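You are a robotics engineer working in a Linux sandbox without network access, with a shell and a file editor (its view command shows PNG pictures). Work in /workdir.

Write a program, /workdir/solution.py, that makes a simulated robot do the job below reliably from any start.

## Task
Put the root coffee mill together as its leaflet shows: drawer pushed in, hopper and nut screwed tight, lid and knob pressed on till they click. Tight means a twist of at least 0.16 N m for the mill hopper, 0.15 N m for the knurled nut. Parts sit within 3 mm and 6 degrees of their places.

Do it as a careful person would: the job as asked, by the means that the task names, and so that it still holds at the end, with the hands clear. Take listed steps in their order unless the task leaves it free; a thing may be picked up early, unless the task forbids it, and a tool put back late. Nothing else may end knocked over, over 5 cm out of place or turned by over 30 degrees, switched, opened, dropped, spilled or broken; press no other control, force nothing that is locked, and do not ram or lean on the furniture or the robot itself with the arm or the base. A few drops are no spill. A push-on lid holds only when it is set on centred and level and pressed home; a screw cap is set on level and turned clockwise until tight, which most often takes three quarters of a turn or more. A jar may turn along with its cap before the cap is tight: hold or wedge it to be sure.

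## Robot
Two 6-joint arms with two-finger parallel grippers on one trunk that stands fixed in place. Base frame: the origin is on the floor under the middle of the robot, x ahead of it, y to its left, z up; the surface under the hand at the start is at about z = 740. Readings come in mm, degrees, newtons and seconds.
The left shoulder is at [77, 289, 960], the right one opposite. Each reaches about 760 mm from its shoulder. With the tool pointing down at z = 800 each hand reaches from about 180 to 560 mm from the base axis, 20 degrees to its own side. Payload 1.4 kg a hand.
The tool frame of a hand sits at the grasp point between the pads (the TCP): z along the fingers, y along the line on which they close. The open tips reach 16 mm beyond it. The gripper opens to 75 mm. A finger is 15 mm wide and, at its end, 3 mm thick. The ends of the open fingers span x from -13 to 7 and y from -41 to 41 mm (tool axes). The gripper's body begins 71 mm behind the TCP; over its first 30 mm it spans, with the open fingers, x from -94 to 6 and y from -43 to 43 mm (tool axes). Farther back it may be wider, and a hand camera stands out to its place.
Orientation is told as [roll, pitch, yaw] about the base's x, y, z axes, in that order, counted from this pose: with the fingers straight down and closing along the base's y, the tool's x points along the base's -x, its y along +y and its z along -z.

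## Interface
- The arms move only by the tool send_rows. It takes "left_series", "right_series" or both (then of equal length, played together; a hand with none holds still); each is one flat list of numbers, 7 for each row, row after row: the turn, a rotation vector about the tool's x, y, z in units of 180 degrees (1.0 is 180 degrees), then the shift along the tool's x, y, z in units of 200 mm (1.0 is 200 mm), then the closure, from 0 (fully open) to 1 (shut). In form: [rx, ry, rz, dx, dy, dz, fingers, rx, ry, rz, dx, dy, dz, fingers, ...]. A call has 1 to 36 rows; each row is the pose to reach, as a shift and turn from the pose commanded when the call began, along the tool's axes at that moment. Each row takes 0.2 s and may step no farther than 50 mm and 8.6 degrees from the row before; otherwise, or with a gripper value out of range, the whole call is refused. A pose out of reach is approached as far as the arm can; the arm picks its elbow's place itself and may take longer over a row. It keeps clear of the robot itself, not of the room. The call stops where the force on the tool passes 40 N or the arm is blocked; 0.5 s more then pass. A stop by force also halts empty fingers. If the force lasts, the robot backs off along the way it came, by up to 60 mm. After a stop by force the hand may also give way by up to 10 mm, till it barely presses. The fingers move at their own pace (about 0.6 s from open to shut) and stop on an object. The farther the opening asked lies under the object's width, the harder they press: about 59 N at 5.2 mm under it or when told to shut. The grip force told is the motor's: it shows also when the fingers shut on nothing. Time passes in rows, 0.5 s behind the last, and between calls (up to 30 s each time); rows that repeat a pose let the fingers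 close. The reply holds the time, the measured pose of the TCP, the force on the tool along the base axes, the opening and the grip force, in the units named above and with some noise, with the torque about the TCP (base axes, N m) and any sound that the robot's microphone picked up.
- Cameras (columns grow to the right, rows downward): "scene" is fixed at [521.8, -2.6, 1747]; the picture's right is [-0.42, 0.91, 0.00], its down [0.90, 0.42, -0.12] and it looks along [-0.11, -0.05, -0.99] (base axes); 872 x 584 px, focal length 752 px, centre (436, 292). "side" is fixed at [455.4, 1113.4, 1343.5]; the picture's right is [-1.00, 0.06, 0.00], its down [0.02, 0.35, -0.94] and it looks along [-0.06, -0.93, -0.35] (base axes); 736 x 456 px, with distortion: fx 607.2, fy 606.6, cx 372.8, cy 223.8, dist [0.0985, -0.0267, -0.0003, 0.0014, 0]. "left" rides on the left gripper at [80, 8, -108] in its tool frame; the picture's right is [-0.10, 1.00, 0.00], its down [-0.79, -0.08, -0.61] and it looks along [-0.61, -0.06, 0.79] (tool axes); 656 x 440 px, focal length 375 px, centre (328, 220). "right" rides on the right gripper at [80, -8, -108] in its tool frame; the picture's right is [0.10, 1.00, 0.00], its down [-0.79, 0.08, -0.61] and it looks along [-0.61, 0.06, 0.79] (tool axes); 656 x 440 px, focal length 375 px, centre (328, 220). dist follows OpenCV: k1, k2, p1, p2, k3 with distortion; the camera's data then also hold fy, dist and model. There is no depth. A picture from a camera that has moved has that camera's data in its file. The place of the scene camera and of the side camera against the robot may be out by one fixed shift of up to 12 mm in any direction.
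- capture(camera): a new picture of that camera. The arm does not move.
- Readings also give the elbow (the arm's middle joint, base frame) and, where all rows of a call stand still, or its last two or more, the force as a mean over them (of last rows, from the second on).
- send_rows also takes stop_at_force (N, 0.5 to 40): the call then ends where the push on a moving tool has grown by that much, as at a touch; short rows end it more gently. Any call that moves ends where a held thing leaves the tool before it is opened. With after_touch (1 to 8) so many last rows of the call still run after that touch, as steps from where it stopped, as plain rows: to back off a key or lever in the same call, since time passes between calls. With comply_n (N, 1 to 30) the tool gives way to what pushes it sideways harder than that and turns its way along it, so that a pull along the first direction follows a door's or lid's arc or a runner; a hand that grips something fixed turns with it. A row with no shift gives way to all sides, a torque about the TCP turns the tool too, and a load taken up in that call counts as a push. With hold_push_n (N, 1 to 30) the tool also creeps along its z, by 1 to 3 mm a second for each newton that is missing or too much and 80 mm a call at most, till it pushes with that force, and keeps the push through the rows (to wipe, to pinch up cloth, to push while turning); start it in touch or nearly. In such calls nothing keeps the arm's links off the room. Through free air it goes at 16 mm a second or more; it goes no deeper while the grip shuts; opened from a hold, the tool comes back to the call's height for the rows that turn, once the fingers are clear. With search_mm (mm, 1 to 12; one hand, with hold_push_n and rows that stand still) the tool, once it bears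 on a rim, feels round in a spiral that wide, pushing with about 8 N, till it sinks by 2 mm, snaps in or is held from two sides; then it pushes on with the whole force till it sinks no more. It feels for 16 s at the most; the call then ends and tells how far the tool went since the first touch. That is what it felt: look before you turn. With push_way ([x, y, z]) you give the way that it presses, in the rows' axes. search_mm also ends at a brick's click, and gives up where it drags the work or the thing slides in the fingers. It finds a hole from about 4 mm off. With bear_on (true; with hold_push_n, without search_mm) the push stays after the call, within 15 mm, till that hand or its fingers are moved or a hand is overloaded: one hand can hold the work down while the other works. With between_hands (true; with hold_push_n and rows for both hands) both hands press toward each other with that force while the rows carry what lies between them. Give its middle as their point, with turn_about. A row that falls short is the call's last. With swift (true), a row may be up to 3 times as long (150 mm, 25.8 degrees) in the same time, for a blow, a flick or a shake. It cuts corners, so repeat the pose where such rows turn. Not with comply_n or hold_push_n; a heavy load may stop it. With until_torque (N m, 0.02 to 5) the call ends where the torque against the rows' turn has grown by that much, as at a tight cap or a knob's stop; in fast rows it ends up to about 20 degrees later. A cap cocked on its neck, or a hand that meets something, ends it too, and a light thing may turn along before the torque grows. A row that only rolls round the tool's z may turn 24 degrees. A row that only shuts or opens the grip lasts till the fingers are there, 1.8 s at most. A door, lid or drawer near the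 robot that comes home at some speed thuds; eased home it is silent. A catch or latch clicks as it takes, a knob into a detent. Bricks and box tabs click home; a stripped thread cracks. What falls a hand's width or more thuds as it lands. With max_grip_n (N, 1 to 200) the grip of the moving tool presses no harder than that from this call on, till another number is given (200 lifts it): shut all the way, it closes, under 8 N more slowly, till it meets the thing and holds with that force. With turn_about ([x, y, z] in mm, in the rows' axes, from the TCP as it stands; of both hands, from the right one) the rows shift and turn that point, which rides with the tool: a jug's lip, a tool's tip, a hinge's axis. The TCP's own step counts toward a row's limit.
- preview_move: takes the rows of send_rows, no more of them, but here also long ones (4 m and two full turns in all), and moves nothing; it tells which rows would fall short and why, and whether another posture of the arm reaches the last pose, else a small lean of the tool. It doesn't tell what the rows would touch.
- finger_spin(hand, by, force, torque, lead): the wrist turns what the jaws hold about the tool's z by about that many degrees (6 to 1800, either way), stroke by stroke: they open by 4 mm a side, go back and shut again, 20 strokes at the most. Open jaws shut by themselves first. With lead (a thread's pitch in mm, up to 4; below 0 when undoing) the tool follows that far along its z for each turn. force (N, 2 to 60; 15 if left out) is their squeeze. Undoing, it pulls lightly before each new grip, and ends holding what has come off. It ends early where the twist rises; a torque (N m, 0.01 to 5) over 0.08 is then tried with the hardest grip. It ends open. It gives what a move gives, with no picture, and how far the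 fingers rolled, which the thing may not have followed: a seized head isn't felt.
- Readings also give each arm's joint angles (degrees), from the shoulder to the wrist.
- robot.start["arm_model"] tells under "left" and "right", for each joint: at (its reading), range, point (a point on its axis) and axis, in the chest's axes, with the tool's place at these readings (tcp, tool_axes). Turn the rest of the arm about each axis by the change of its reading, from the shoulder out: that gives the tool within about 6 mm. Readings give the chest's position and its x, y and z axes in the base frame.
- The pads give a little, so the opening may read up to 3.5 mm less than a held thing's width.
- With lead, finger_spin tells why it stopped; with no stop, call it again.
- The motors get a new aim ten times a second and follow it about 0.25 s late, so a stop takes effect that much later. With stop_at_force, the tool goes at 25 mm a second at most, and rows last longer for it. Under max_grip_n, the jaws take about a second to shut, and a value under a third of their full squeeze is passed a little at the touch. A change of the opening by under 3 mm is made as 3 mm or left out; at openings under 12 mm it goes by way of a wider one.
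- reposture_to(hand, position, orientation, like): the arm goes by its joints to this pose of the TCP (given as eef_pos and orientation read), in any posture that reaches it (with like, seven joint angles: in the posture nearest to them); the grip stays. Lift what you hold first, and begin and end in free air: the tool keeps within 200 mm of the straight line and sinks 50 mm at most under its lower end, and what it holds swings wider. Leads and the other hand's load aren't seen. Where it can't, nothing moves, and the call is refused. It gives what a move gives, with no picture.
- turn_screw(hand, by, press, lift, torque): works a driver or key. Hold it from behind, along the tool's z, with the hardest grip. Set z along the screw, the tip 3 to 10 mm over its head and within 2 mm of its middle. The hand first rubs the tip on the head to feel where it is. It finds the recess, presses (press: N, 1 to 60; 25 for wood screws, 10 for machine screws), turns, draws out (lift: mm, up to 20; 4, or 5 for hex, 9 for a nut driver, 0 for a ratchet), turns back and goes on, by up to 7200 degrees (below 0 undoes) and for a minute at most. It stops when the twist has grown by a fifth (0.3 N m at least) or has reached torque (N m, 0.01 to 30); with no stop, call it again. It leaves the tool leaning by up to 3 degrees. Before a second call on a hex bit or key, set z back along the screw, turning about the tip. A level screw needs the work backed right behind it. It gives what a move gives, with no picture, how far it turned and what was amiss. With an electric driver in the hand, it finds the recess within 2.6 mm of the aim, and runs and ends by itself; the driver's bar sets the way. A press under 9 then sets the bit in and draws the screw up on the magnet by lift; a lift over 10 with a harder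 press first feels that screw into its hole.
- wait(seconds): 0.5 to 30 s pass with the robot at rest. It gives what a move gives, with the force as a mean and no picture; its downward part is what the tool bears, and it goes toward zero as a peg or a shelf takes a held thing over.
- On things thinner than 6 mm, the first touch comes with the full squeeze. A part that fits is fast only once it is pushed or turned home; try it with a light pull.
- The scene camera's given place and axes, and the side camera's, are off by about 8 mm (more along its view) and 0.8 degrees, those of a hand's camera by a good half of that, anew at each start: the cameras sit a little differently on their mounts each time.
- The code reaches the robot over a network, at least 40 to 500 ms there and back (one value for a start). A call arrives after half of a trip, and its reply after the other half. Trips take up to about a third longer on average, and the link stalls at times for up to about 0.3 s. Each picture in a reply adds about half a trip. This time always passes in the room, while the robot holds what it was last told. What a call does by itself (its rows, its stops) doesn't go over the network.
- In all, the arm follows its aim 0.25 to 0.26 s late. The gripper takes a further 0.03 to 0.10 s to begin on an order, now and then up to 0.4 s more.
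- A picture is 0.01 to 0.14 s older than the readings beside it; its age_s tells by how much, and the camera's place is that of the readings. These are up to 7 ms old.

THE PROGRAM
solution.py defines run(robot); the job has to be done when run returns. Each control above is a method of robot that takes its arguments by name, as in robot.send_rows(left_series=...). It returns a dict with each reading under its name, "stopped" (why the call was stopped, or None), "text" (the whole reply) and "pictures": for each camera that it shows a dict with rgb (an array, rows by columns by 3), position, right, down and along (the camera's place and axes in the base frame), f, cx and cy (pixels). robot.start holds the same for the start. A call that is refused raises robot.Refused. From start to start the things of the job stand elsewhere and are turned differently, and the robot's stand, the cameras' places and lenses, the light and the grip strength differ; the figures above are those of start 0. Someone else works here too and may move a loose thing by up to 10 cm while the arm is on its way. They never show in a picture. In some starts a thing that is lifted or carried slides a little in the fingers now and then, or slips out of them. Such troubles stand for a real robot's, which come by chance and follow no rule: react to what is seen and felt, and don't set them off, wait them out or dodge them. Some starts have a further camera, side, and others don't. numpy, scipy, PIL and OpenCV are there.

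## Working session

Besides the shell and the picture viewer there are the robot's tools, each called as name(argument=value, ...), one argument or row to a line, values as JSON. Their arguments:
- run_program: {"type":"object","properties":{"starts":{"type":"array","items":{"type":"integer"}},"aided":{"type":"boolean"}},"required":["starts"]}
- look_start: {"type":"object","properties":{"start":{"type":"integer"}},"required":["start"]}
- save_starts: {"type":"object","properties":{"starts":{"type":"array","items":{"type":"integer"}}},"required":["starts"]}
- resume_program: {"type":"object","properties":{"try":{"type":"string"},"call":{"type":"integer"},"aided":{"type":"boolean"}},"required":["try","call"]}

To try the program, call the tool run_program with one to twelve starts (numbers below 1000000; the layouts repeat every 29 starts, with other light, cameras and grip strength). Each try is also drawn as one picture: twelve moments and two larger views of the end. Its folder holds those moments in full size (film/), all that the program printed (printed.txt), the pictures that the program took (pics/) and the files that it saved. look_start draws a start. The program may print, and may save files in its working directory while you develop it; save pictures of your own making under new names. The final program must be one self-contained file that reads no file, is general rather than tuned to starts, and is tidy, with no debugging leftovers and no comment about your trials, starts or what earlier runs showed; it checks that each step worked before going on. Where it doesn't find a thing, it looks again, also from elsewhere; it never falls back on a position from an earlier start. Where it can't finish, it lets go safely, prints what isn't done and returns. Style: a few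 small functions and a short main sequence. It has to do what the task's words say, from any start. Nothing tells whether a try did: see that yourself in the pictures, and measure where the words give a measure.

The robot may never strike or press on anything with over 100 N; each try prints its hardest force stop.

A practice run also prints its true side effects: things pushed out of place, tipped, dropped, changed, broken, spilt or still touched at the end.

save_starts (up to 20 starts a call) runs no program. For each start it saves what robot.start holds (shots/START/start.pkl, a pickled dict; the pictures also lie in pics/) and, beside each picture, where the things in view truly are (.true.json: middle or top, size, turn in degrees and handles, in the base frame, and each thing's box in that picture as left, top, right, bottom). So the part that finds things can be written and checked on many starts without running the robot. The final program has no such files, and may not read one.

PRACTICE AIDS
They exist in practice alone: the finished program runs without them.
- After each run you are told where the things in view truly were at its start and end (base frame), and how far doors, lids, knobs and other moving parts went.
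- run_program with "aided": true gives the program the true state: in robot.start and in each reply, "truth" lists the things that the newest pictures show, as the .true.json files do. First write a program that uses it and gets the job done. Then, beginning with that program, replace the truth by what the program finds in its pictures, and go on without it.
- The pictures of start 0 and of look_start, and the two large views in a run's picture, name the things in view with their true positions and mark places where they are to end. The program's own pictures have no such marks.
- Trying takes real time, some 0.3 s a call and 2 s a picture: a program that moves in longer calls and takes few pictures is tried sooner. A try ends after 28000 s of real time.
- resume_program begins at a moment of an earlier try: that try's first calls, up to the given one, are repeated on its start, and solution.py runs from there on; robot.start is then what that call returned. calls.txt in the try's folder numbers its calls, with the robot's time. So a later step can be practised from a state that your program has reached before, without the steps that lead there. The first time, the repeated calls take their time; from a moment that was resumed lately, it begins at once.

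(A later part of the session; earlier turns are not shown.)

```bash
cd /workdir; cat dev/log.py; cat dev/res.sh; grep -n "FIRST_STROKE" src/*.py; sed -n 1,140p src/5_bench.py
```

```text
import pickle as _pk, time as _time, os as _os, sys as _sys
np.set_printoptions(precision=1, suppress=True, linewidth=170)
_CAP = [3800]; _DBG = open('dbg.txt', 'w'); _ROBOT = []; _H = []
def dbg(*a):
    print(f'[{_ROBOT[0].n}]', *a, file=_DBG, flush=True)
class _Log:
    def __init__(s, robot):
        s._r = robot; s.start = robot.start; s.Refused = robot.Refused; s.n = 0; s.t = 0; s.wall = {}; s.t0 = _time.time()
        s._f = open('log.pkl', 'wb'); s._put('start', {}, robot.start); _ROBOT.append(s)
    def _put(s, name, kw, out):
        o = dict(out); s.last = out
        o['pictures'] = {c: {k: (v if k != 'rgb' else cv2.imencode('.jpg', np.ascontiguousarray(v[..., ::-1]), [cv2.IMWRITE_JPEG_QUALITY, 96, cv2.IMWRITE_JPEG_SAMPLING_FACTOR, cv2.IMWRITE_JPEG_SAMPLING_FACTOR_444])[1].tobytes()) for k, v in p.items()} for c, p in out.get('pictures', {}).items()}
        _pk.dump((name, kw, o), s._f); s._f.flush()
    def __getattr__(s, name):
        fn = getattr(s._r, name)
        def call(**kw):
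            t0 = _time.time(); out = fn(**kw); s.wall[name] = s.wall.get(name, 0) + _time.time() - t0; s.n += 1; s._put(name, kw, out); s.t = out.get('t', s.t)
            if s.t > _CAP[0]: raise RuntimeError('time cap')
            extra = {k: str(v)[:110] for k, v in out.items() if k not in ('text', 't', 'pictures', 'truth') and not k.startswith(('left', 'right', 'chest', 'stopped in')) and v is not None}
            extra.pop('stops so far', 0)
            if name != 'capture' and 'out of reach' in out['text']: extra['reach'] = out['text'][out['text'].index('out of reach'):][40:170]
            if name != 'capture' and extra: dbg('EVENT', extra)
            return out
        return call
_QUIET = []; _fit = fit; _FITS = open('fits.pkl', 'wb')
def fit(view, shape, guess, doubt, others=()):
    f = _fit(view, shape, guess, doubt, others)
    if _QUIET: _QUIET.append((view, shape, guess, doubt, others, f)); return f
    return _note(view, shape, guess, doubt, others, f)
def _note(view, shape, guess, doubt, others, f):
    name = next((n for n, s in SHAPES.items() if s is shape), 'fingers' if isinstance(shape, np.ndarray) else 'mill' if shape[0] is BODY[0] else 'other')
    px = [view.pixels(apply(p, e[:, :3])) if len(e) else np.zeros((0, 2)) for p in (guess, f.pose) for e in [edges_in_view(view, shape, p, others)]]
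    _pk.dump(dict(n=_ROBOT[0].n, name=name, px=px, support=f.support, count=f.count, view=view.pose, guess=guess, pose=f.pose, doubt=doubt, certainty=f.certainty, others=[([(type(s).__name__, vars(s)) for s in sh if not isinstance(s, Placed)], p) for sh, p in others], placed=[(next(n for n in SHAPES if SHAPES[n] is s.shape), s.pose) for s in shape if isinstance(s, Placed)]), _FITS); _FITS.flush()
    if not _QUIET: dbg(f'  fit {name} s={f.support:.2f} n={f.count} d={difference(f.pose, guess)}')
    return f
_held = Hands.see_held
def _sh(self, view, *a):
    _QUIET.append(0); before = self.gripped
    try: return _held(self, view, *a)
    finally:
        Q = _QUIET[1:]; _QUIET.clear()
        slid = max(Q[1:] or Q, key=lambda q: q[-1].support)
        _note(*(Q[0] if self.gripped is before else slid))
        if self.gripped is not before or slid[-1].support > Q[0][-1].support + 0.03: dbg('  SLID' if self.gripped is not before else '  (wide)', f'{Q[0][-1].support:.2f} {slid[-1].support:.2f}', difference(slid[-1].pose, Q[0][2]))
Hands.see_held = _sh
def _short(p): return 'None' if p is None else f'{p[:3,3]} {to_vector(inv(spin("z",yaw_of(p)))@p)[3:5]} yaw {yaw_of(p):.1f}'
def _wrap(owner, name, before=None, after=None):
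    fn = owner[name] if isinstance(owner, dict) else getattr(owner, name)
    def traced(*a, **k):
        if before: before(*a, **k)
        r = fn(*a, **k)
        if after: after(r, *a, **k)
        return r
    traced.__name__ = name
    owner.__setitem__(name, traced) if isinstance(owner, dict) else setattr(owner, name, traced)
def _say(n): return lambda *a, **k: dbg(f't={_ROBOT[0].t:.0f}', n, *[x for x in a if isinstance(x, (str, int, float))])
for _n in ('descend', 'drag', 'take', 'put_down', 'survey', 'recover'): _wrap(Hands, _n, _say(_n))
for _n in ('lower', 'leave', 'check', 'reach'): _wrap(globals(), _n, _say(_n))
_lag = lambda a: a.command - a.rest
_wrap(Hands, 'locate', after=lambda p, h: dbg('   AT', _short(p), 'gap', h.arm.gap, 'lag', _lag(h.arm)))
_wrap(Hands, 'see_fitted', after=lambda p, h, name, *a, **k: dbg('   SEEN', name, _short(inv(h.bench.mill) @ h.bench.fitted[name] if p else None)))
_wrap(Hands, 'examine', after=lambda r, h, name, g: dbg('   EXAM', name, r, centre(name, g), '->', centre(name, h.bench.loose[name]), 'tilt', round(tilt_of(h.bench.loose[name]))))
_wrap(Hands, 'inspect', after=lambda r, h, name: r or dbg('   INSPECT', name, r))
_wrap(Hands, 'survey', after=lambda r, h: dbg('   DOUBTFUL', h.bench.doubtful))
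_wrap(Arm, 'lean', lambda *a: dbg('   LEAN'))
_wrap(globals(), 'read_square', after=lambda r, h, n: dbg('   SQUARE', wrap(yaw_of(inv(h.bench.mill) @ h.bench.fitted[n]), 90)))
_wrap(globals(), 'turn_crank', lambda h, d: dbg('turn_crank', d))
_wrap(Hands, 'see_crank', after=lambda r, h: dbg('   CRANK', round(r, 1)))
_wrap(Planner, 'next_carry', after=lambda c, *a: dbg('CARRY', c.name, c.arm.side, 'pitch', *(round(np.degrees(np.arctan2(-(p @ c.tool)[2, 0], -(p @ c.tool)[2, 2]))) for p in (a[0].bench.loose[c.name], c.goal)), 'cost', round(c.cost, 1), 'tip', round(c.hold.tip), *(('sweep', c.hold.aside) if c.hold.aside else ()), 'SEAT' if c.fits else ('aside', c.goal[:2, 3], round(tilt_of(c.goal)))))
_wrap(globals(), 'tighten', lambda h, n, s: dbg(f't={_ROBOT[0].t:.0f} tighten', s.arm.side, round(tilt_of(s.tool @ DOWN)), s.angle, round(s.cost, 1)))
def _tw(r, h, *a):
    a, g = h.arm, h.bench.guard
    dbg('   TWIST', r, 'T', 100 * np.array(a.reply[a.side + '_ft_torque']), 'F', a.reply[a.side + '_contact_force'], 'lag', _lag(a), 'gap', a.gap, *(('guard', _lag(g)) if g else ()))
_wrap(globals(), 'twist', after=_tw)
_follow = Arm.follow
def _f(self, path, *a, **k):
    q0 = self.q; _follow(self, path, *a, **k)
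    dbg('  follow', self.side[0], int(abs(path[-1] - q0).max()), 'miss', spin('z', -self.q[0])[:3, :3] @ difference(self.pose, self.pose_at(path[-1]))[:3], '' if k.get('free', a[1] if len(a) > 1 else True) else 'contact')
Arm.follow = _f
def _pl(r, arm, *a, **k):
    if _sys._getframe(2).f_code.co_name == 'press': dbg('   PRESS', _short(inv(_H[0].bench.mill) @ arm.pose @ _H[0].in_hand), 'F', arm.reply[arm.side + '_contact_force'])
    if _sys._getframe(2).f_code.co_name == 'pull_tight': dbg('   PULL', arm.twist, 'yaw', round(yaw_of(arm.pose), 1))
_wrap(Arm, 'play', after=_pl)
Trouble.__init__ = lambda s, *a: (Exception.__init__(s, *a), dbg('TROUBLE', *a))[0]
_wrap(globals(), 'attempt', lambda h, step, name: (_H.append(h), save(h, f'{([s[0].__name__ + s[1] for s in STEPS] + [step.__name__ + name]).index(step.__name__ + name)}'), dbg(f't={_ROBOT[0].t:.0f} STEP', step.__name__, name)))
_run = run
def run(robot):
    try: return _run(_Log(robot))
    finally: dbg(f't={_ROBOT[0].t:.0f} END cpu', round(_time.process_time()), 'wall', round(_time.time() - _ROBOT[0].t0))
def save(h, tag):
    b = dict(vars(h.bench)); ov = b.pop('overview'); b['guard'] = None; c = h.carry
    d = dict(arms=[{k: v for k, v in vars(a).items() if k not in ('robot', 'reply', 'other')} for a in h.arms], bench=b, ov=(ov.rgb.astype(np.uint8), ov.focal, ov.centre, ov.pose),
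             hands={k: v for k, v in vars(h).items() if k not in ('robot', 'arms', 'arm', 'bench', 'planner', 'carry')}, arm=h.arms.index(h.arm), n=_ROBOT[0].n,
             carry=c and dict(vars(c), arm=h.arms.index(c.arm), hold=vars(c.hold)))
    _pk.dump(d, open(f'ck_{tag}.pkl', 'wb'))
def load(robot, folder, tag):
    d = _pk.load(open(f'/workdir/runs/{folder}/ck_{tag}.pkl', 'rb')); h = Hands.__new__(Hands); vars(h).update(d['hands']); h.robot = robot; h.arms = []
    for s in d['arms']:
        a = Arm.__new__(Arm); vars(a).update(s); a.robot = robot; a.reply = robot.start; h.arms.append(a); vars(a).setdefault('caution', np.zeros(6))
    h.arms[0].other, h.arms[1].other = h.arms[::-1]; d['bench'].setdefault('trunk', TRUNK_POSE); d['bench'].setdefault('touched', set())
    h.bench = Bench.__new__(Bench); vars(h.bench).update(d['bench']); rgb, f, c, pose = d['ov']
    h.bench.overview = View(dict(rgb=rgb, f=f, cx=c[0] + .5, cy=c[1] + .5), pose); h.planner = Planner(h.bench, h.arms); h.arm = h.arms[d['arm']]
    if tilt_of(h.bench.leaflet) > 32: h.bench.leaflet = find_leaflet(h.bench.overview, h.bench.mill)
    c = d['carry']; h.carry = c and Carry(**dict(c, arm=h.arms[c['arm']], hold=Hold(**c['hold']))); _H.append(h)
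    return h
#!/bin/bash
# res.sh FOLDER TAG LAST : build a program that resumes from a checkpoint
cat > /tmp/res.py <<F

def run(robot):
    robot = _Log(robot); h = load(robot, '$1', '$2'); _CAP[0] = 9000
    for step in STEPS[$2:$3 + 1]:
        if not attempt(h, *step): break
    attempt(h, let_go, 'hands'); dbg('END')
F
cd /workdir; dev/build.sh dev/log.py /tmp/res.py
python3 -c "import pickle;print('call',pickle.load(open('/workdir/runs/$1/ck_$2.pkl','rb'))['n'])"
src/6_plan.py:13:CAPS, FIRST_STROKE = ('hopper', 'nut'), 45
src/6_plan.py:163:        cost = np.mean([np.roll(cost, turn, 1) for turn in range(FIRST_STROKE // 15 + 1 if name in CAPS else 1)], 0)
src/8_job.py:303:        twist(hands, -FIRST_STROKE)


# ---------------------------------------------------------------- what is where

KEYED = ('drawer', 'crank')    # the other parts are round
PERIOD = {'drawer': 360, 'crank': 360, 'spindle': 90}    # the spindle stands in a square block
MILL_FROM_ABOVE = BODY[:1] + LUGS + BODY[1:]
MILL_BLOCK = [BODY[0], Box('wood', (-50, 50), (-50, 50), (0, 80)), BODY[-1], *LUGS]
CRANK_WALL = [Box('iron', (10, 74), (-6.2, 6.2), (-153, 1)), *SHAPES['crank']]
STANDING, IN_BLOCK = {**SHAPES, 'spindle': BLOCK + [Round('steel', (30, 105), (5, 4))]}, shift(z=2)
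# How parts can come to lie, as (roll, dip).
STANCES = {'drawer': [(0, 0), (90, 0), (180, 0), (-90, 0), (0, -90)], 'crank': [(0, 0), (90, 0), (180, 13), (-90, 0)],
           'spindle': [(0, 0), (0, 95), (0, 78)], 'spacer': [(0, 0), (0, 90)],
           'burr': [(0, 0), (0, 90), (0, 180)], 'hopper': [(0, 0), (0, 90), (0, 180)]}
# Where the parts belong, in the mill's frame.
HOMES = {'drawer': shift(19, 0, 11.2), 'spindle': shift(z=64.2), 'burr': shift(z=80), 'hopper': shift(z=80),
         'lid': shift(z=125), 'spacer': shift(z=142.7), 'crank': upright(0, 0, 152.8, 90), 'nut': shift(z=161),
         'knob': shift(0, PIN, 160.5)}


def yaws(period=360, step=15):
    return spin('z', np.arange(0, period or 1, step))


def stances(name):
    """All ways in which a part can lie on the table."""
    turns = []
    for roll, dip in STANCES.get(name, [(0, dip) for dip in range(0, 181, 30)]):
        count = 18 if name in KEYED or name == 'spindle' and dip else max(1, round(14 * np.sin(np.radians(dip))))
        turns.append(yaws(360, 360 / count) @ spin('x', roll) @ spin('y', dip))
    return np.concatenate(turns)


def tumbling(name, pose, place, turn):
    """Freedom of a part that may tip over on the table, in its own axes."""
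    follow = np.eye(6)
    follow[:3] = np.c_[pose[:3, :3].T, -np.radians(np.cross(np.eye(3), middle_of(SHAPES[name]))).T]
    return follow @ spread(place, place, place / 3, turn, turn, turn if name in KEYED else 0.01) @ follow.T


def on_table(name, pose, place, turn):
    """Freedom of a part on the table."""
    if stands(pose):
        return spread(place, place, 0.2, 0.1, 0.1, turn if name in PERIOD else 0.01)
    return tumbling(name, pose, place, turn)


def centre(name, pose):
    return apply(pose, [middle_of(SHAPES[name])])[0]


def table_room(poses, hand):
    """Spare room under the hand at these TCP poses; the fingertips may touch the table."""
    local, needed = hand
    return (poses[..., 2, :3] @ local.T + poses[..., 2, 3:] - TABLE - needed)[..., local[:, 2] < 0].min(-1)


def teeth(view, pose, others):
    """Evidence that the burr's teeth show at the top of this pose and not at its bottom, from -2 to 2."""
    evidence, angle = 0, np.linspace(0, 2 * np.pi, 144, endpoint=False)
    for sign, z in ((1, 15.6), (-1, 0)):
        rings = np.array([apply(pose, circle(radius, z, count=144)[:, :3]) for radius in (13, 14, 15)])
        facing = sign * pose[:3, 2] @ (view.pose[:3, 3] - pose[:3, 3]) / norm(view.pose[:3, 3] - pose[:3, 3])
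        if facing > 0.25 and (view.sees(rings[1]) & ~hidden(rings[1], view.pose[:3, 3], others)).mean() > 0.5:
            light = np.log(view.sample(view.rgb.mean(2), view.pixels(rings)) + 10)
            ripple = abs(light @ np.exp(1j * TEETH * angle)).max() / 72
            evidence += sign * np.clip(ripple / 0.14 - 1, -1, 1)
    return evidence


def rank(name, view, options, others, turn, touched):
    """Fits a part on the table from each (score, pose, ...); gives (score, pose, support), best first.

    A part that the hands have not touched most likely stands.
    """
    shape, ranked = SHAPES[name], []
    for score, pose, *_ in options:
        found = fit(view, shape, likeness(view, shape, pose, 14)[1], tumbling(name, pose, 3, turn), others)
        middle = centre(name, found.pose)
        level = centre(name, resting(shape, middle, found.pose))[2]
        pose = resting(shape, view.on_level(view.pixels(middle[None]), level)[0], found.pose)
        score += (found.support - 0.22) * found.count * (1 if not stands(pose) else 1.1 if touched else 2.5)
        score += 40 * teeth(view, found.pose, others) if name == 'burr' else 0
        ranked.append((score, pose, found.support))
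    return sorted(ranked, key=first, reverse=True)


def likely_stances(name, view, place):
    """(score, pose) for the ways in which a part may lie at a place: those that match its colours, and the level ones."""
    shape = SHAPES[name]
    matches = sorted((likeness(view, shape, pose, 10) for pose in resting(shape, place, stances(name))), key=first)
    return [(0, pose) for k, (_, pose) in enumerate(matches[::-1]) if k < 24 or name not in KEYED and abs(pose[2, 2]) > 0.99]


def holds_spindle(view, block):
    freedom = spread(0.7, 0.7, 0.5, 0.7, 0.7, 0.1)
    return fit(view, SHAPES['spindle'], block @ IN_BLOCK, freedom, [(BLOCK, block)]).support > 0.22


def find_mill(views):
    """Its drawer side is the one toward the robot."""
    for view in views:
        for score, mill in search(view, MILL_FROM_ABOVE, (480, 0), 560, yaws(180))[:1]:
            if score > 0.3:
                return mill if mill[:2, 0] @ mill[:2, 3] < 0 else mill @ spin('z', 180)
    raise Trouble('the mill was not found')


def find_leaflet(view, mill):
    """The big bright sheet that leans back behind the mill."""
    light = cv2.GaussianBlur(np.log(view.rgb.mean(2) + 6), (0, 0), 1)
    bright = (light > np.median(light[view.colours()['table'] > 0.8]) + 0.35).astype(np.float32)
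    bright = cv2.GaussianBlur(bright, (0, 0), 3) - 0.4
    sheet = np.array([(0, y, z) for y in range(-200, 201, 25) for z in range(10, 297, 28)])
    border = np.array([(0, y, -14) for y in range(-200, 201, 10)]
                      + [(0, y, z) for y in (-224, 224) for z in range(10, 297, 15)])
    best = mill @ shift(-200)
    for step, count in ((20, 12), (5, 3)):
        offsets = step * np.arange(-count, count + 1)
        x, y, yaw = (grid.ravel() for grid in np.meshgrid(offsets, offsets, step * np.arange(-4, 5) / 4))
        poses = best @ shift(x, y) @ spin('z', yaw)
        inside, outside = (view.sample(bright, view.pixels(apply(poses @ LEAFLET_LEAN, points))).mean(1)
                           for points in (sheet, border))
        best = poses[np.argmax(inside - 0.5 * outside)]
    corners = [(0, -210, 0), (0, 210, 0), (0, 210, 297), (0, -210, 297)]
    edges = np.vstack([line(a, b, 4) for a, b in zip(corners, np.roll(corners, 1, 0))])
    found = fit(view, edges, best @ LEAFLET_LEAN, spread(12, 10, 10, 0.5, 1, 3)).pose
    foot = view.on_level(view.pixels(found[None, :3, 3]), TABLE + LEAFLET_LEAN[2, 3])[0]
    return upright(*foot[:2], yaw=yaw_of(found)) @ LEAFLET_LEAN


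class Bench:
    """Poses of the mill, of its parts and of what stands around them. Doubtful parts have to be sought."""

    def __init__(self, overview, mill):
        self.overview, self.mill, self.leaflet, self.trunk = overview, mill, find_leaflet(overview, mill), TRUNK_POSE
        self.loose, self.fitted, self.block, self.guard = {}, {}, None, None
        self.doubtful, self.touched = set(SHAPES), set()
        self.survey(SHAPES)
        self.still = cv2.dilate(self.claimed(overview), np.ones((15, 15))) == 0    # pixels that never showed a part
```

```bash
cd /workdir; cat src/4_arm.py; awk '/STEP.*nut/{f=1} f' runs/058_start294/dbg.txt | head -80
```

```text
# ---------------------------------------------------------------- the arms

ROW_LIMIT = np.array([45.0, 8.0])
STIFFNESS = np.array([80, 80, 80, 10, 10, 10.0])    # N m per radian
# How far the arm may be from its readings: six joint offsets and the shift of its base.
ERROR_SPREAD = np.array([2, 2, 2, 2, 2, 2, 15, 15, 3.0])


def jacobian(function, x):
    """How a pose follows the entries of x, in base axes."""
    return difference(function(x + 1e-3 * np.eye(len(x))), function(x)).T / 1e-3


def step_sizes(poses):
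    """Length and turn of each step of a path."""
    steps = to_vector(inv(poses[:-1]) @ poses[1:])
    return np.c_[norm(steps[:, :3], axis=1), norm(steps[:, 3:], axis=1)]


def sag(q):
    """How far the command has to lie beyond the joints to hold them at these angles."""
    upper_arm, hand = np.sin(np.radians([q[..., 1], q[..., 1:4].sum(-1)]))[..., None]
    return upper_arm * (0, -0.66, 0, 0, 0, 0) + hand * (0, 0, 0, -0.5, 0, 0) + (0, 0.15, -0.25, 0.15, 0, 0)


def resample(path, marks, places):
    return np.stack([np.interp(places, marks, joint) for joint in path.T], -1)


class Arm:
    """An arm with its readings, the estimate of its errors, and moves that make up for its friction."""

    def __init__(self, robot, side):
        self.robot, self.side = robot, side
        self.errors, self.doubt = np.zeros(len(ERROR_SPREAD)), np.diag(ERROR_SPREAD ** 2)
        self.closure, self.mount, self.clicks = 0.0, MOUNT[side], 0
        self.read(robot.start)
        self.seen_at = self.command = self.q
        self.command_doubt, self.cut_short, self.mishaps = 0.1, None, []
        self.other, self.caution = None, np.zeros(6)

    def read(self, reply):
        side = self.side
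        sign = 1 if side == 'right' else -1
        q = np.delete(reply[side + '_joint angles'], 2) * (sign, 1, 1, 1, -sign, sign) + (0, 0, 0, 0, 90 * sign, 0)
        follow = jacobian(lambda angles: forward(side, angles), q)[:3]
        missing = reply[side + '_eef_pos'] - forward(side, q)[:3, 3]
        self.q = q + follow.T @ np.linalg.solve(follow @ follow.T + np.eye(3), missing)
        self.gap, self.twist, self.reply = reply[side + '_finger_gap'], reply[side + '_ft_torque'][2], reply
        self.clicks += any(sound in str(reply.get('heard')) for sound in ('snap', 'click'))

    def pose_at(self, q, errors=None):
        """True TCP pose at these joint readings."""
        errors = self.errors if errors is None else errors
        return shift(*errors[..., 6:9].T) @ forward(self.side, q + errors[..., :6])

    def limb_points(self, q):
        q = q + self.errors[:6]
        points = apply(forearm(self.side, q), FOREARM_POINTS), apply(wrist(self.side, q), MOTOR_POINTS)
        return np.concatenate(points, -2) + self.errors[6:9]

    def joints_for(self, poses):
        return inverse(self.side, shift(*-self.errors[6:9]) @ poses) - self.errors[:6]

    @property
    def pose(self):
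        return self.pose_at(self.q)

    @property
    def rest(self):
        """The command that keeps the arm where it is."""
        return self.q + sag(self.q)

    @property
    def limits(self):
        """The range of the readings. A joint that truly lies beyond its reading meets its stop earlier."""
        beyond = 1.7 * self.errors[:6]
        return JOINT_LOW + np.maximum(-beyond, 0) + self.caution, JOINT_HIGH - np.maximum(beyond, 0) - self.caution

    def room_to_limits(self, q):
        low, high = self.limits
        return np.minimum(q - low, high - q).min(-1)

    def play(self, aims, **options):
        """Commands joint angles, one row each unless they lie too far apart. Tells why if the call is cut short."""
        aims = np.vstack([self.command, aims])
        marks = np.r_[0, np.cumsum(np.ceil((step_sizes(forward(self.side, aims)) / ROW_LIMIT).max(1) + 1e-6))]
        poses = forward(self.side, resample(aims, marks, np.arange(marks[-1] + 1)))
        self.command = aims[-1]
        for begin in range(0, len(poses) - 1, 36):
            moves = to_vector(inv(poses[begin]) @ poses[begin + 1:begin + 37])
            rows = np.c_[moves[:, 3:] / 180, moves[:, :3] / 200, np.full(len(moves), self.closure)]
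            reply = self.robot.send_rows(**{self.side + '_series': rows.ravel().tolist()}, **options)
            self.read(reply)
            self.other.read(reply)
            if reply['stopped'] or 'out of reach' in reply['text']:
                for arm in (self, self.other) if reply['stopped'] else (self,):
                    arm.command, arm.command_doubt = arm.rest, 4.0
                self.caution[3:] = min(self.caution[3] + 3 * ('at its end' in reply['text']), 12)
                self.cut_short = reply['stopped'] or 'out of reach'
                return self.cut_short
        return None

    def tremor(self, rows):
        """A fading to and fro of the command, about as wide as the joints' friction, which keeps them from sticking."""
        reach = norm(self.pose[:2, 3] - SHOULDER[self.side][:2])
        fading = np.interp(np.arange(rows), (rows - 13, rows - 2, rows - 1), (1.3, 0.9, 0))
        signs = (-1.0) ** (np.arange(rows)[::-1] + 1 >> 1)
        return np.outer(fading * signs, (0.35, 0.5 + 0.0021 * reach, -0.95, 0.85, 0.75, 0.55))

    def follow(self, path, speed=30.0, free=True):
        """Follows joint angles at so many mm a row. A move that ends free shows where the command truly is."""
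        if self.cut_short and not self.play(self.command + self.tremor(10)):
            self.command, self.cut_short = self.rest, None
        path = np.vstack([self.command, path + sag(np.array(path))])
        path = resample(path, np.arange(len(path)), np.linspace(0, len(path) - 1, 4 * len(path) - 3))
        marks = np.r_[0, np.cumsum((step_sizes(forward(self.side, path)) / (speed, speed / 4.5)).max(1) + 1e-6)]
        count = int(marks[-1]) + 2
        pace = np.r_[np.minimum(np.minimum(np.arange(count), np.arange(count)[::-1]) + 1, 3), np.zeros(12)]
        aims = resample(path, marks, marks[-1] * np.cumsum(pace) / pace.sum())
        rows = len(aims) if speed < 15 else 13
        aims[-rows:] += self.tremor(rows)
        if self.play(aims):
            raise Trouble(f'the {self.side} arm did not arrive: {self.cut_short}')
        self.command_doubt += 0.03 ** 2 + (0.005 * abs(path[-1] - path[0]).max()) ** 2
        if free:
            miss = self.rest - self.command
            self.command_doubt += 0.3 * max(np.mean(miss ** 2) - 0.3 ** 2, 0)
            share = self.command_doubt / (self.command_doubt + 0.3 ** 2)
            self.command, self.command_doubt = self.command + share * miss, (1 - share) * self.command_doubt

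    def move(self, goal, point=np.eye(4), speed=8.0, free=True):
        """Moves a frame on the tool straight to a goal."""
        start = self.pose @ point
        way = to_vector(inv(start) @ goal)
        poses = np.array([start @ from_vector(way * share) for share in np.linspace(0.2, 1, 5)])
        path = self.joints_for(poses @ inv(point))
        if self.room_to_limits(path[-1]) < -3:
            raise Trouble(f'a pose is out of reach of the {self.side} arm')
        self.follow(path, speed, free)

    def trunk_overlap(self, pose):
        """How far a TCP pose lies within the zone before the robot's shelf from which it cannot rise straight."""
        return max(230 - pose[0, 3] + self.errors[6], 0) * (pose[2, 3] < 920 and abs(pose[1, 3]) < 450)

    def raised(self, pose, heights, elbow=38):
        """Joint angles with a pose lifted by these heights: off the trunk, and drawn in to keep the elbow bent."""
        outward, heights = pose[:2, 3] - SHOULDER[self.side][:2], np.array(heights)[:, None]
        pull = -np.outer(outward / norm(outward), np.arange(0, 300, 2))
        push = np.clip(0.7 * heights, 0, self.trunk_overlap(pose))
        q = self.joints_for(shift(pull[0] + push, pull[1], heights) @ pose)
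        elbow = max(min(self.joints_for(pose)[2] - 0.1, elbow), JOINT_LOW[2] + 3)
        return np.clip(q[np.arange(len(q)), (q[..., 2] >= elbow).argmax(1)], *self.limits)

    def lift(self, height, over=None):
        """Rises slowly to a height over a pose, by default the present one."""
        over = self.pose if over is None else over
        self.follow(self.raised(over, np.linspace((self.pose - over)[2, 3], height, 6)[1:], 0), speed=8)

    def is_at(self, goal, within, point=np.eye(4)):
        """Whether a frame on the tool is at a goal: sideways, in height and in angle."""
        error = difference(goal, self.pose @ point)
        return norm(error[:2]) < within[0] and abs(error[2]) < within[1] and norm(error[3:]) < within[2]

    def settle(self, goal, within):
        """Moves to a goal till the hand is there. One that stays too high rests on something, and must not bear down."""
        too_high = 0
        for count, slack in enumerate((1, 1, 1, 1, 1.6, 1.6)):
            if self.is_at(goal, slack * np.array(within)):
                return
            self.move(goal)
            too_high += max((self.pose - goal)[2, 3], 0)
            if count and not self.is_at(goal, (8, 12 if too_high < 19 else 3.5, 6)):
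                self.command_doubt = 4.0
                raise Trouble(f'the {self.side} hand is held up')

    def preload(self, force, point=np.eye(4)):
        """How far the command must lie beyond the joints for a frame on the tool to push with a force."""
        levers = jacobian(lambda q: self.pose_at(q) @ point, self.q)[:3] * np.degrees(1e-3)
        return np.degrees(force @ levers / STIFFNESS)

    def lean(self, force, point):
        """Pushes with a frame on the tool, trembling so that it does not stick."""
        if self.play(self.rest + self.preload(force, point) + self.tremor(12)):
            raise Trouble(f'the {self.side} arm was stopped: {self.cut_short}')

    def relax(self):
        """Takes the strain out of a hand that is in touch."""
        self.play(np.linspace(self.command, self.rest, 4)[1:])

    def set_gap(self, gap, **options):
        self.closure = float(np.clip(1 - gap / 75, 0, 1))
        self.play([self.command] * 2, **options)

    def reluctance(self, poses):
        """A cost for TCP poses that are like those at which something went wrong."""
        return sum(4 * np.exp(-((poses - pose)[..., :3, :] ** 2).sum(-2) @ (12, 12, 12, 60.0 ** -2))
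                   for pose in self.mishaps)

    def look(self):
        """A picture of the hand camera, placed by the present estimate."""
        view = HandView(self.robot.capture(camera=self.side)['pictures'][self.side], self.mount, self.gap)
        view.pose = self.pose @ self.mount
        return view

    def calibrate_camera(self):
        """Finds how the camera sits on the hand from the outline of the fingers."""
        view = View(self.robot.capture(camera=self.side)['pictures'][self.side], MOUNT[self.side])
        edges = np.vstack([line(a, b) for finger in fingers(self.gap) for a, b in zip(finger[:5], finger[1:6])])
        found = fit(view, edges, np.eye(4), spread(4.5, 3, 5.5, 0.25, 0.25, 0.25))
        self.mount = inv(found.pose) @ MOUNT[self.side]
        return found.support

    def appearance(self, pose):
        """How a thing at this pose seems to move with each of the arm's errors."""
        moved = self.pose @ inv(self.pose_at(self.q, self.errors + 1e-3 * np.eye(len(self.errors)))) @ pose
        return to_vector(inv(pose) @ moved).T / 1e-3

    def doubt_of(self, pose):
        follow = self.appearance(pose)
        return follow @ self.doubt @ follow.T

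    def observe(self, view, shape, pose, freedom, others=(), guess=None, least=0.3):
        """Fits a thing that is at this pose but for its freedom, and corrects the errors, the view and that pose.

        Returns None if the picture does not confirm the thing.
        """
        travelled, self.seen_at = min(abs(self.q - self.seen_at).max(), 60), self.q
        self.doubt[:6, :6] += np.eye(6) * (0.07 ** 2 + (0.01 * travelled) ** 2)
        found = fit(view, shape, pose if guess is None else guess, self.doubt_of(pose) + freedom, others)
        if found.support < least:
            return None
        in_tool, start, offset = inv(self.pose) @ found.pose, self.errors, np.zeros(6)
        noise = inv(found.certainty / 3 + 1e-4 * np.eye(6))
        for _ in range(3):
            follow, now = self.appearance(pose), pose @ from_vector(offset)
            gain = inv(follow @ self.doubt @ follow.T + freedom + noise)
            miss = to_vector(inv(now) @ self.pose @ in_tool) + follow @ (self.errors - start) + offset
            self.errors, offset = start + self.doubt @ follow.T @ gain @ miss, freedom @ gain @ miss
        self.doubt -= self.doubt @ follow.T @ gain @ follow @ self.doubt
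        view.pose = self.pose @ self.mount
        return pose @ from_vector(offset)
[359] t=1108 STEP screw_nut nut
[359] CARRY nut left pitch 23 23 cost 1.6 tip 4 SEAT
[360]   follow l 36 miss [0.3 0.7 1.1] 
[361]   fit mill s=0.37 n=311 d=[-5.9  1.6 -2.2  0.8  0.2 -1.1]
[361]   fit nut s=0.54 n=161 d=[ 0.7 -6.  -0.   0.   0.   0. ]
[361]   fit nut s=0.54 n=161 d=[-0.2 -0.1 -0.   0.   0.   0. ]
[361]   fit nut s=0.56 n=161 d=[ 0.3 -0.1 -0.7 -0.1  0.  -0. ]
[361] t=1116 descend
[363]   follow l 48 miss [1.8 1.2 0.4] 
[364]   fit mill s=0.45 n=226 d=[-0.9  0.7  0.1  0.  -0.2 -0.3]
[364]   fit nut s=0.59 n=150 d=[-0.  -0.9 -1.3 -0.3 -0.   0. ]
[365]   follow l 3 miss [ 0.2  0.5 -0. ] 
[366]   fit mill s=0.44 n=174 d=[ 0.9 -0.4  1.2 -0.1 -0.1  0. ]
[366]   fit nut s=0.62 n=144 d=[-0.9  0.9 -1.1 -0.2  0.1  0. ]
[367]   follow l 0 miss [ 0.3 -0.7  0.5] 
[367] t=1132 take
[369]   follow l 4 miss [-1.6 -0.2 -1.5] 
[370]   fit nut s=0.61 n=115 d=[ 0.2 -0.5 -0.2 -0.1  0.4  0. ]
[371]   follow l 15 miss [-1.1  0.3 -2.4] 
[372]   follow l 31 miss [-1.9 -0.6 -2.3] 
[372] t=1148 lower nut
[373]   fit mill s=0.50 n=516 d=[ 1.  -4.   0.5 -0.3 -0.2  0. ]
[373]   fit nut s=0.60 n=115 d=[-0.1 -0.5 -0.1 -0.1  0.3  0. ]
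[373]    AT [  2.8  -3.2 181.4] [0.3 0.6] yaw 180.0 gap 23.8 lag [ 0.  -0.  -0.2 -0.1  0.1  0. ]
[374]   fit mill s=0.56 n=495 d=[-0.1  0.1 -0.3  0.   0.   0.2]
[374]   fit nut s=0.60 n=115 d=[ 0.1 -0.5 -0.1 -0.1  0.1  0. ]
[374]    AT [  2.7  -3.2 181.6] [0.4 0.5] yaw 179.9 gap 23.8 lag [ 0.  -0.  -0.2 -0.1  0.1  0. ]
[375]   follow l 1 miss [0.9 0.5 2.2] 
[376]   fit mill s=0.55 n=490 d=[-0.2 -0.1  0.1  0.   0.   0.1]
[376]   fit nut s=0.61 n=114 d=[-0.1 -0.5 -0.  -0.1  0.2 -0. ]
[376]    AT [ -1.   -0.2 181.2] [ 0.  -0.3] yaw 179.9 gap 23.8 lag [-0.   0.   0.3 -0.1 -0.1 -0.1]
[377]   fit mill s=0.56 n=488 d=[-0.1  0.   0.   0.   0.   0.1]
[377]   fit nut s=0.61 n=114 d=[-0.  -0.5 -0.1 -0.1  0.2 -0. ]
[377]    AT [ -1.1  -0.2 181.2] [-0.  -0.3] yaw 179.9 gap 23.8 lag [-0.   0.   0.3 -0.1 -0.1 -0.1]
[378]   follow l 1 miss [-0.6  0.2 -2.7] 
[379]   fit mill s=0.55 n=474 d=[ 0.4  0.5  0.4 -0.   0.   0.2]
[379]   fit nut s=0.63 n=114 d=[-0.3 -0.5  0.  -0.1  0.6  0. ]
[379]    AT [  1.2   0.  171.1] [0.2 0.7] yaw 179.9 gap 23.8 lag [-0.  -0.1 -0.3  0.2 -0.  -0. ]
[380]   follow l 0 miss [ 0.  -0.9 -0.7] 
[381]   fit mill s=0.56 n=469 d=[-0.1 -0.2 -0.1 -0.   0.   0.1]
[381]   fit nut s=0.58 n=115 d=[-0.2 -0.5 -0.  -0.1  0.5 -0. ]
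[381]    AT [  0.1   0.8 173.3] [-0.1 -0.1] yaw 179.9 gap 23.8 lag [ 0.   0.  -0.2  0.1  0.1  0. ]
[382]   follow l 2 miss [ 0.9 -0.6  5.8] contact
[383]   fit mill s=0.57 n=459 d=[-0.2  0.1 -0.1 -0.1  0.1  0.1]
[383]   fit nut s=0.61 n=114 d=[-0.4 -0.5  0.1 -0.1  0.8 -0. ]
[383]    AT [ -0.6   1.3 168. ] [-0.3 -0.3] yaw -180.0 gap 23.8 lag [ 0.   0.5  0.4 -0.2  0.1  0.1]
[384]    TWIST False T [7. 0. 7.] F [-4.9, 0.9, -1.1] lag [ 0.4  0.5 -0.1 -0.2 -0.8  0.3] gap 23.8
[384] t=1175 leave nut
[387]   follow l 11 miss [ 2.3 -0.6  3.9] 
[389]   follow l 94 miss [-1.2 -0.5  2.5] 
[390]   fit mill s=0.35 n=1575 d=[-2.4  0.7  1.7  0.2  0.5  0.4]
[390]   fit other s=0.36 n=265 d=[-2.2 -0.6 -0.6  0.7 -2.9  2.3]
[390]   fit other s=0.36 n=266 d=[-2.2 -0.5 -0.6  0.8 -3.   0.5]
[390]   fit other s=0.37 n=268 d=[-2.2 -0.4 -0.6  1.  -3.4 -1.3]
[390]    CRANK -75.3
[393]   follow r 110 miss [0.8 0.8 3. ] 
[394]   fit mill s=0.43 n=204 d=[ 3.2  2.  -0.9  0.  -0.7  0. ]
[395]   follow r 4 miss [-0.5 -0.  -2.2] 
[396]   fit mill s=0.50 n=348 d=[-0.6  2.2  1.1  0.1  0.1  0.1]
[397]   follow r 0 miss [-0.  -0.9 -0.4] 
[397] t=1221 tighten left 30 90 9.3
[397] t=1221 reach nut
[400]   follow l 99 miss [-0.3  1.8 -0.8] 
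[401]   fit mill s=0.54 n=433 d=[ 0.5 -0.   0.5 -0.1 -0.   0.2]
[401]   fit nut s=0.10 n=146 d=[-0.3 -0.7 -4.8 -0.1 -0.  -0. ]
[401]    SEEN nut None
[402]   follow l 6 miss [0.5 0.  0.5] 
[403]   fit mill s=0.56 n=493 d=[-1.  -0.7 -0.1 -0.2  0.2  0.1]
[403]   fit nut s=0.16 n=139 d=[0.1 0.7 0.5 0.3 0.6 0. ]
[403]    SEEN nut None
[404] TROUBLE the fingers missed the nut
[404] t=1239 recover
[406]   follow l 7 miss [-0.4  0.4  1. ] 
[406] t=1244 survey
[408]   follow l 98 miss [ 0.7 -1.3  3.4] 
[410]   follow r 115 miss [0.6 1.  4.9] 
[412]    DOUBTFUL set()
[413]   fit mill s=0.35 n=1575 d=[-2.5  0.8  1.7  0.2  0.5  0.2]
[413]   fit other s=0.36 n=266 d=[-2.2 -0.5 -0.6  0.8 -3.2  2.6]
[413]   fit other s=0.37 n=267 d=[-2.2 -0.5 -0.6  0.9 -3.3  0.7]
```

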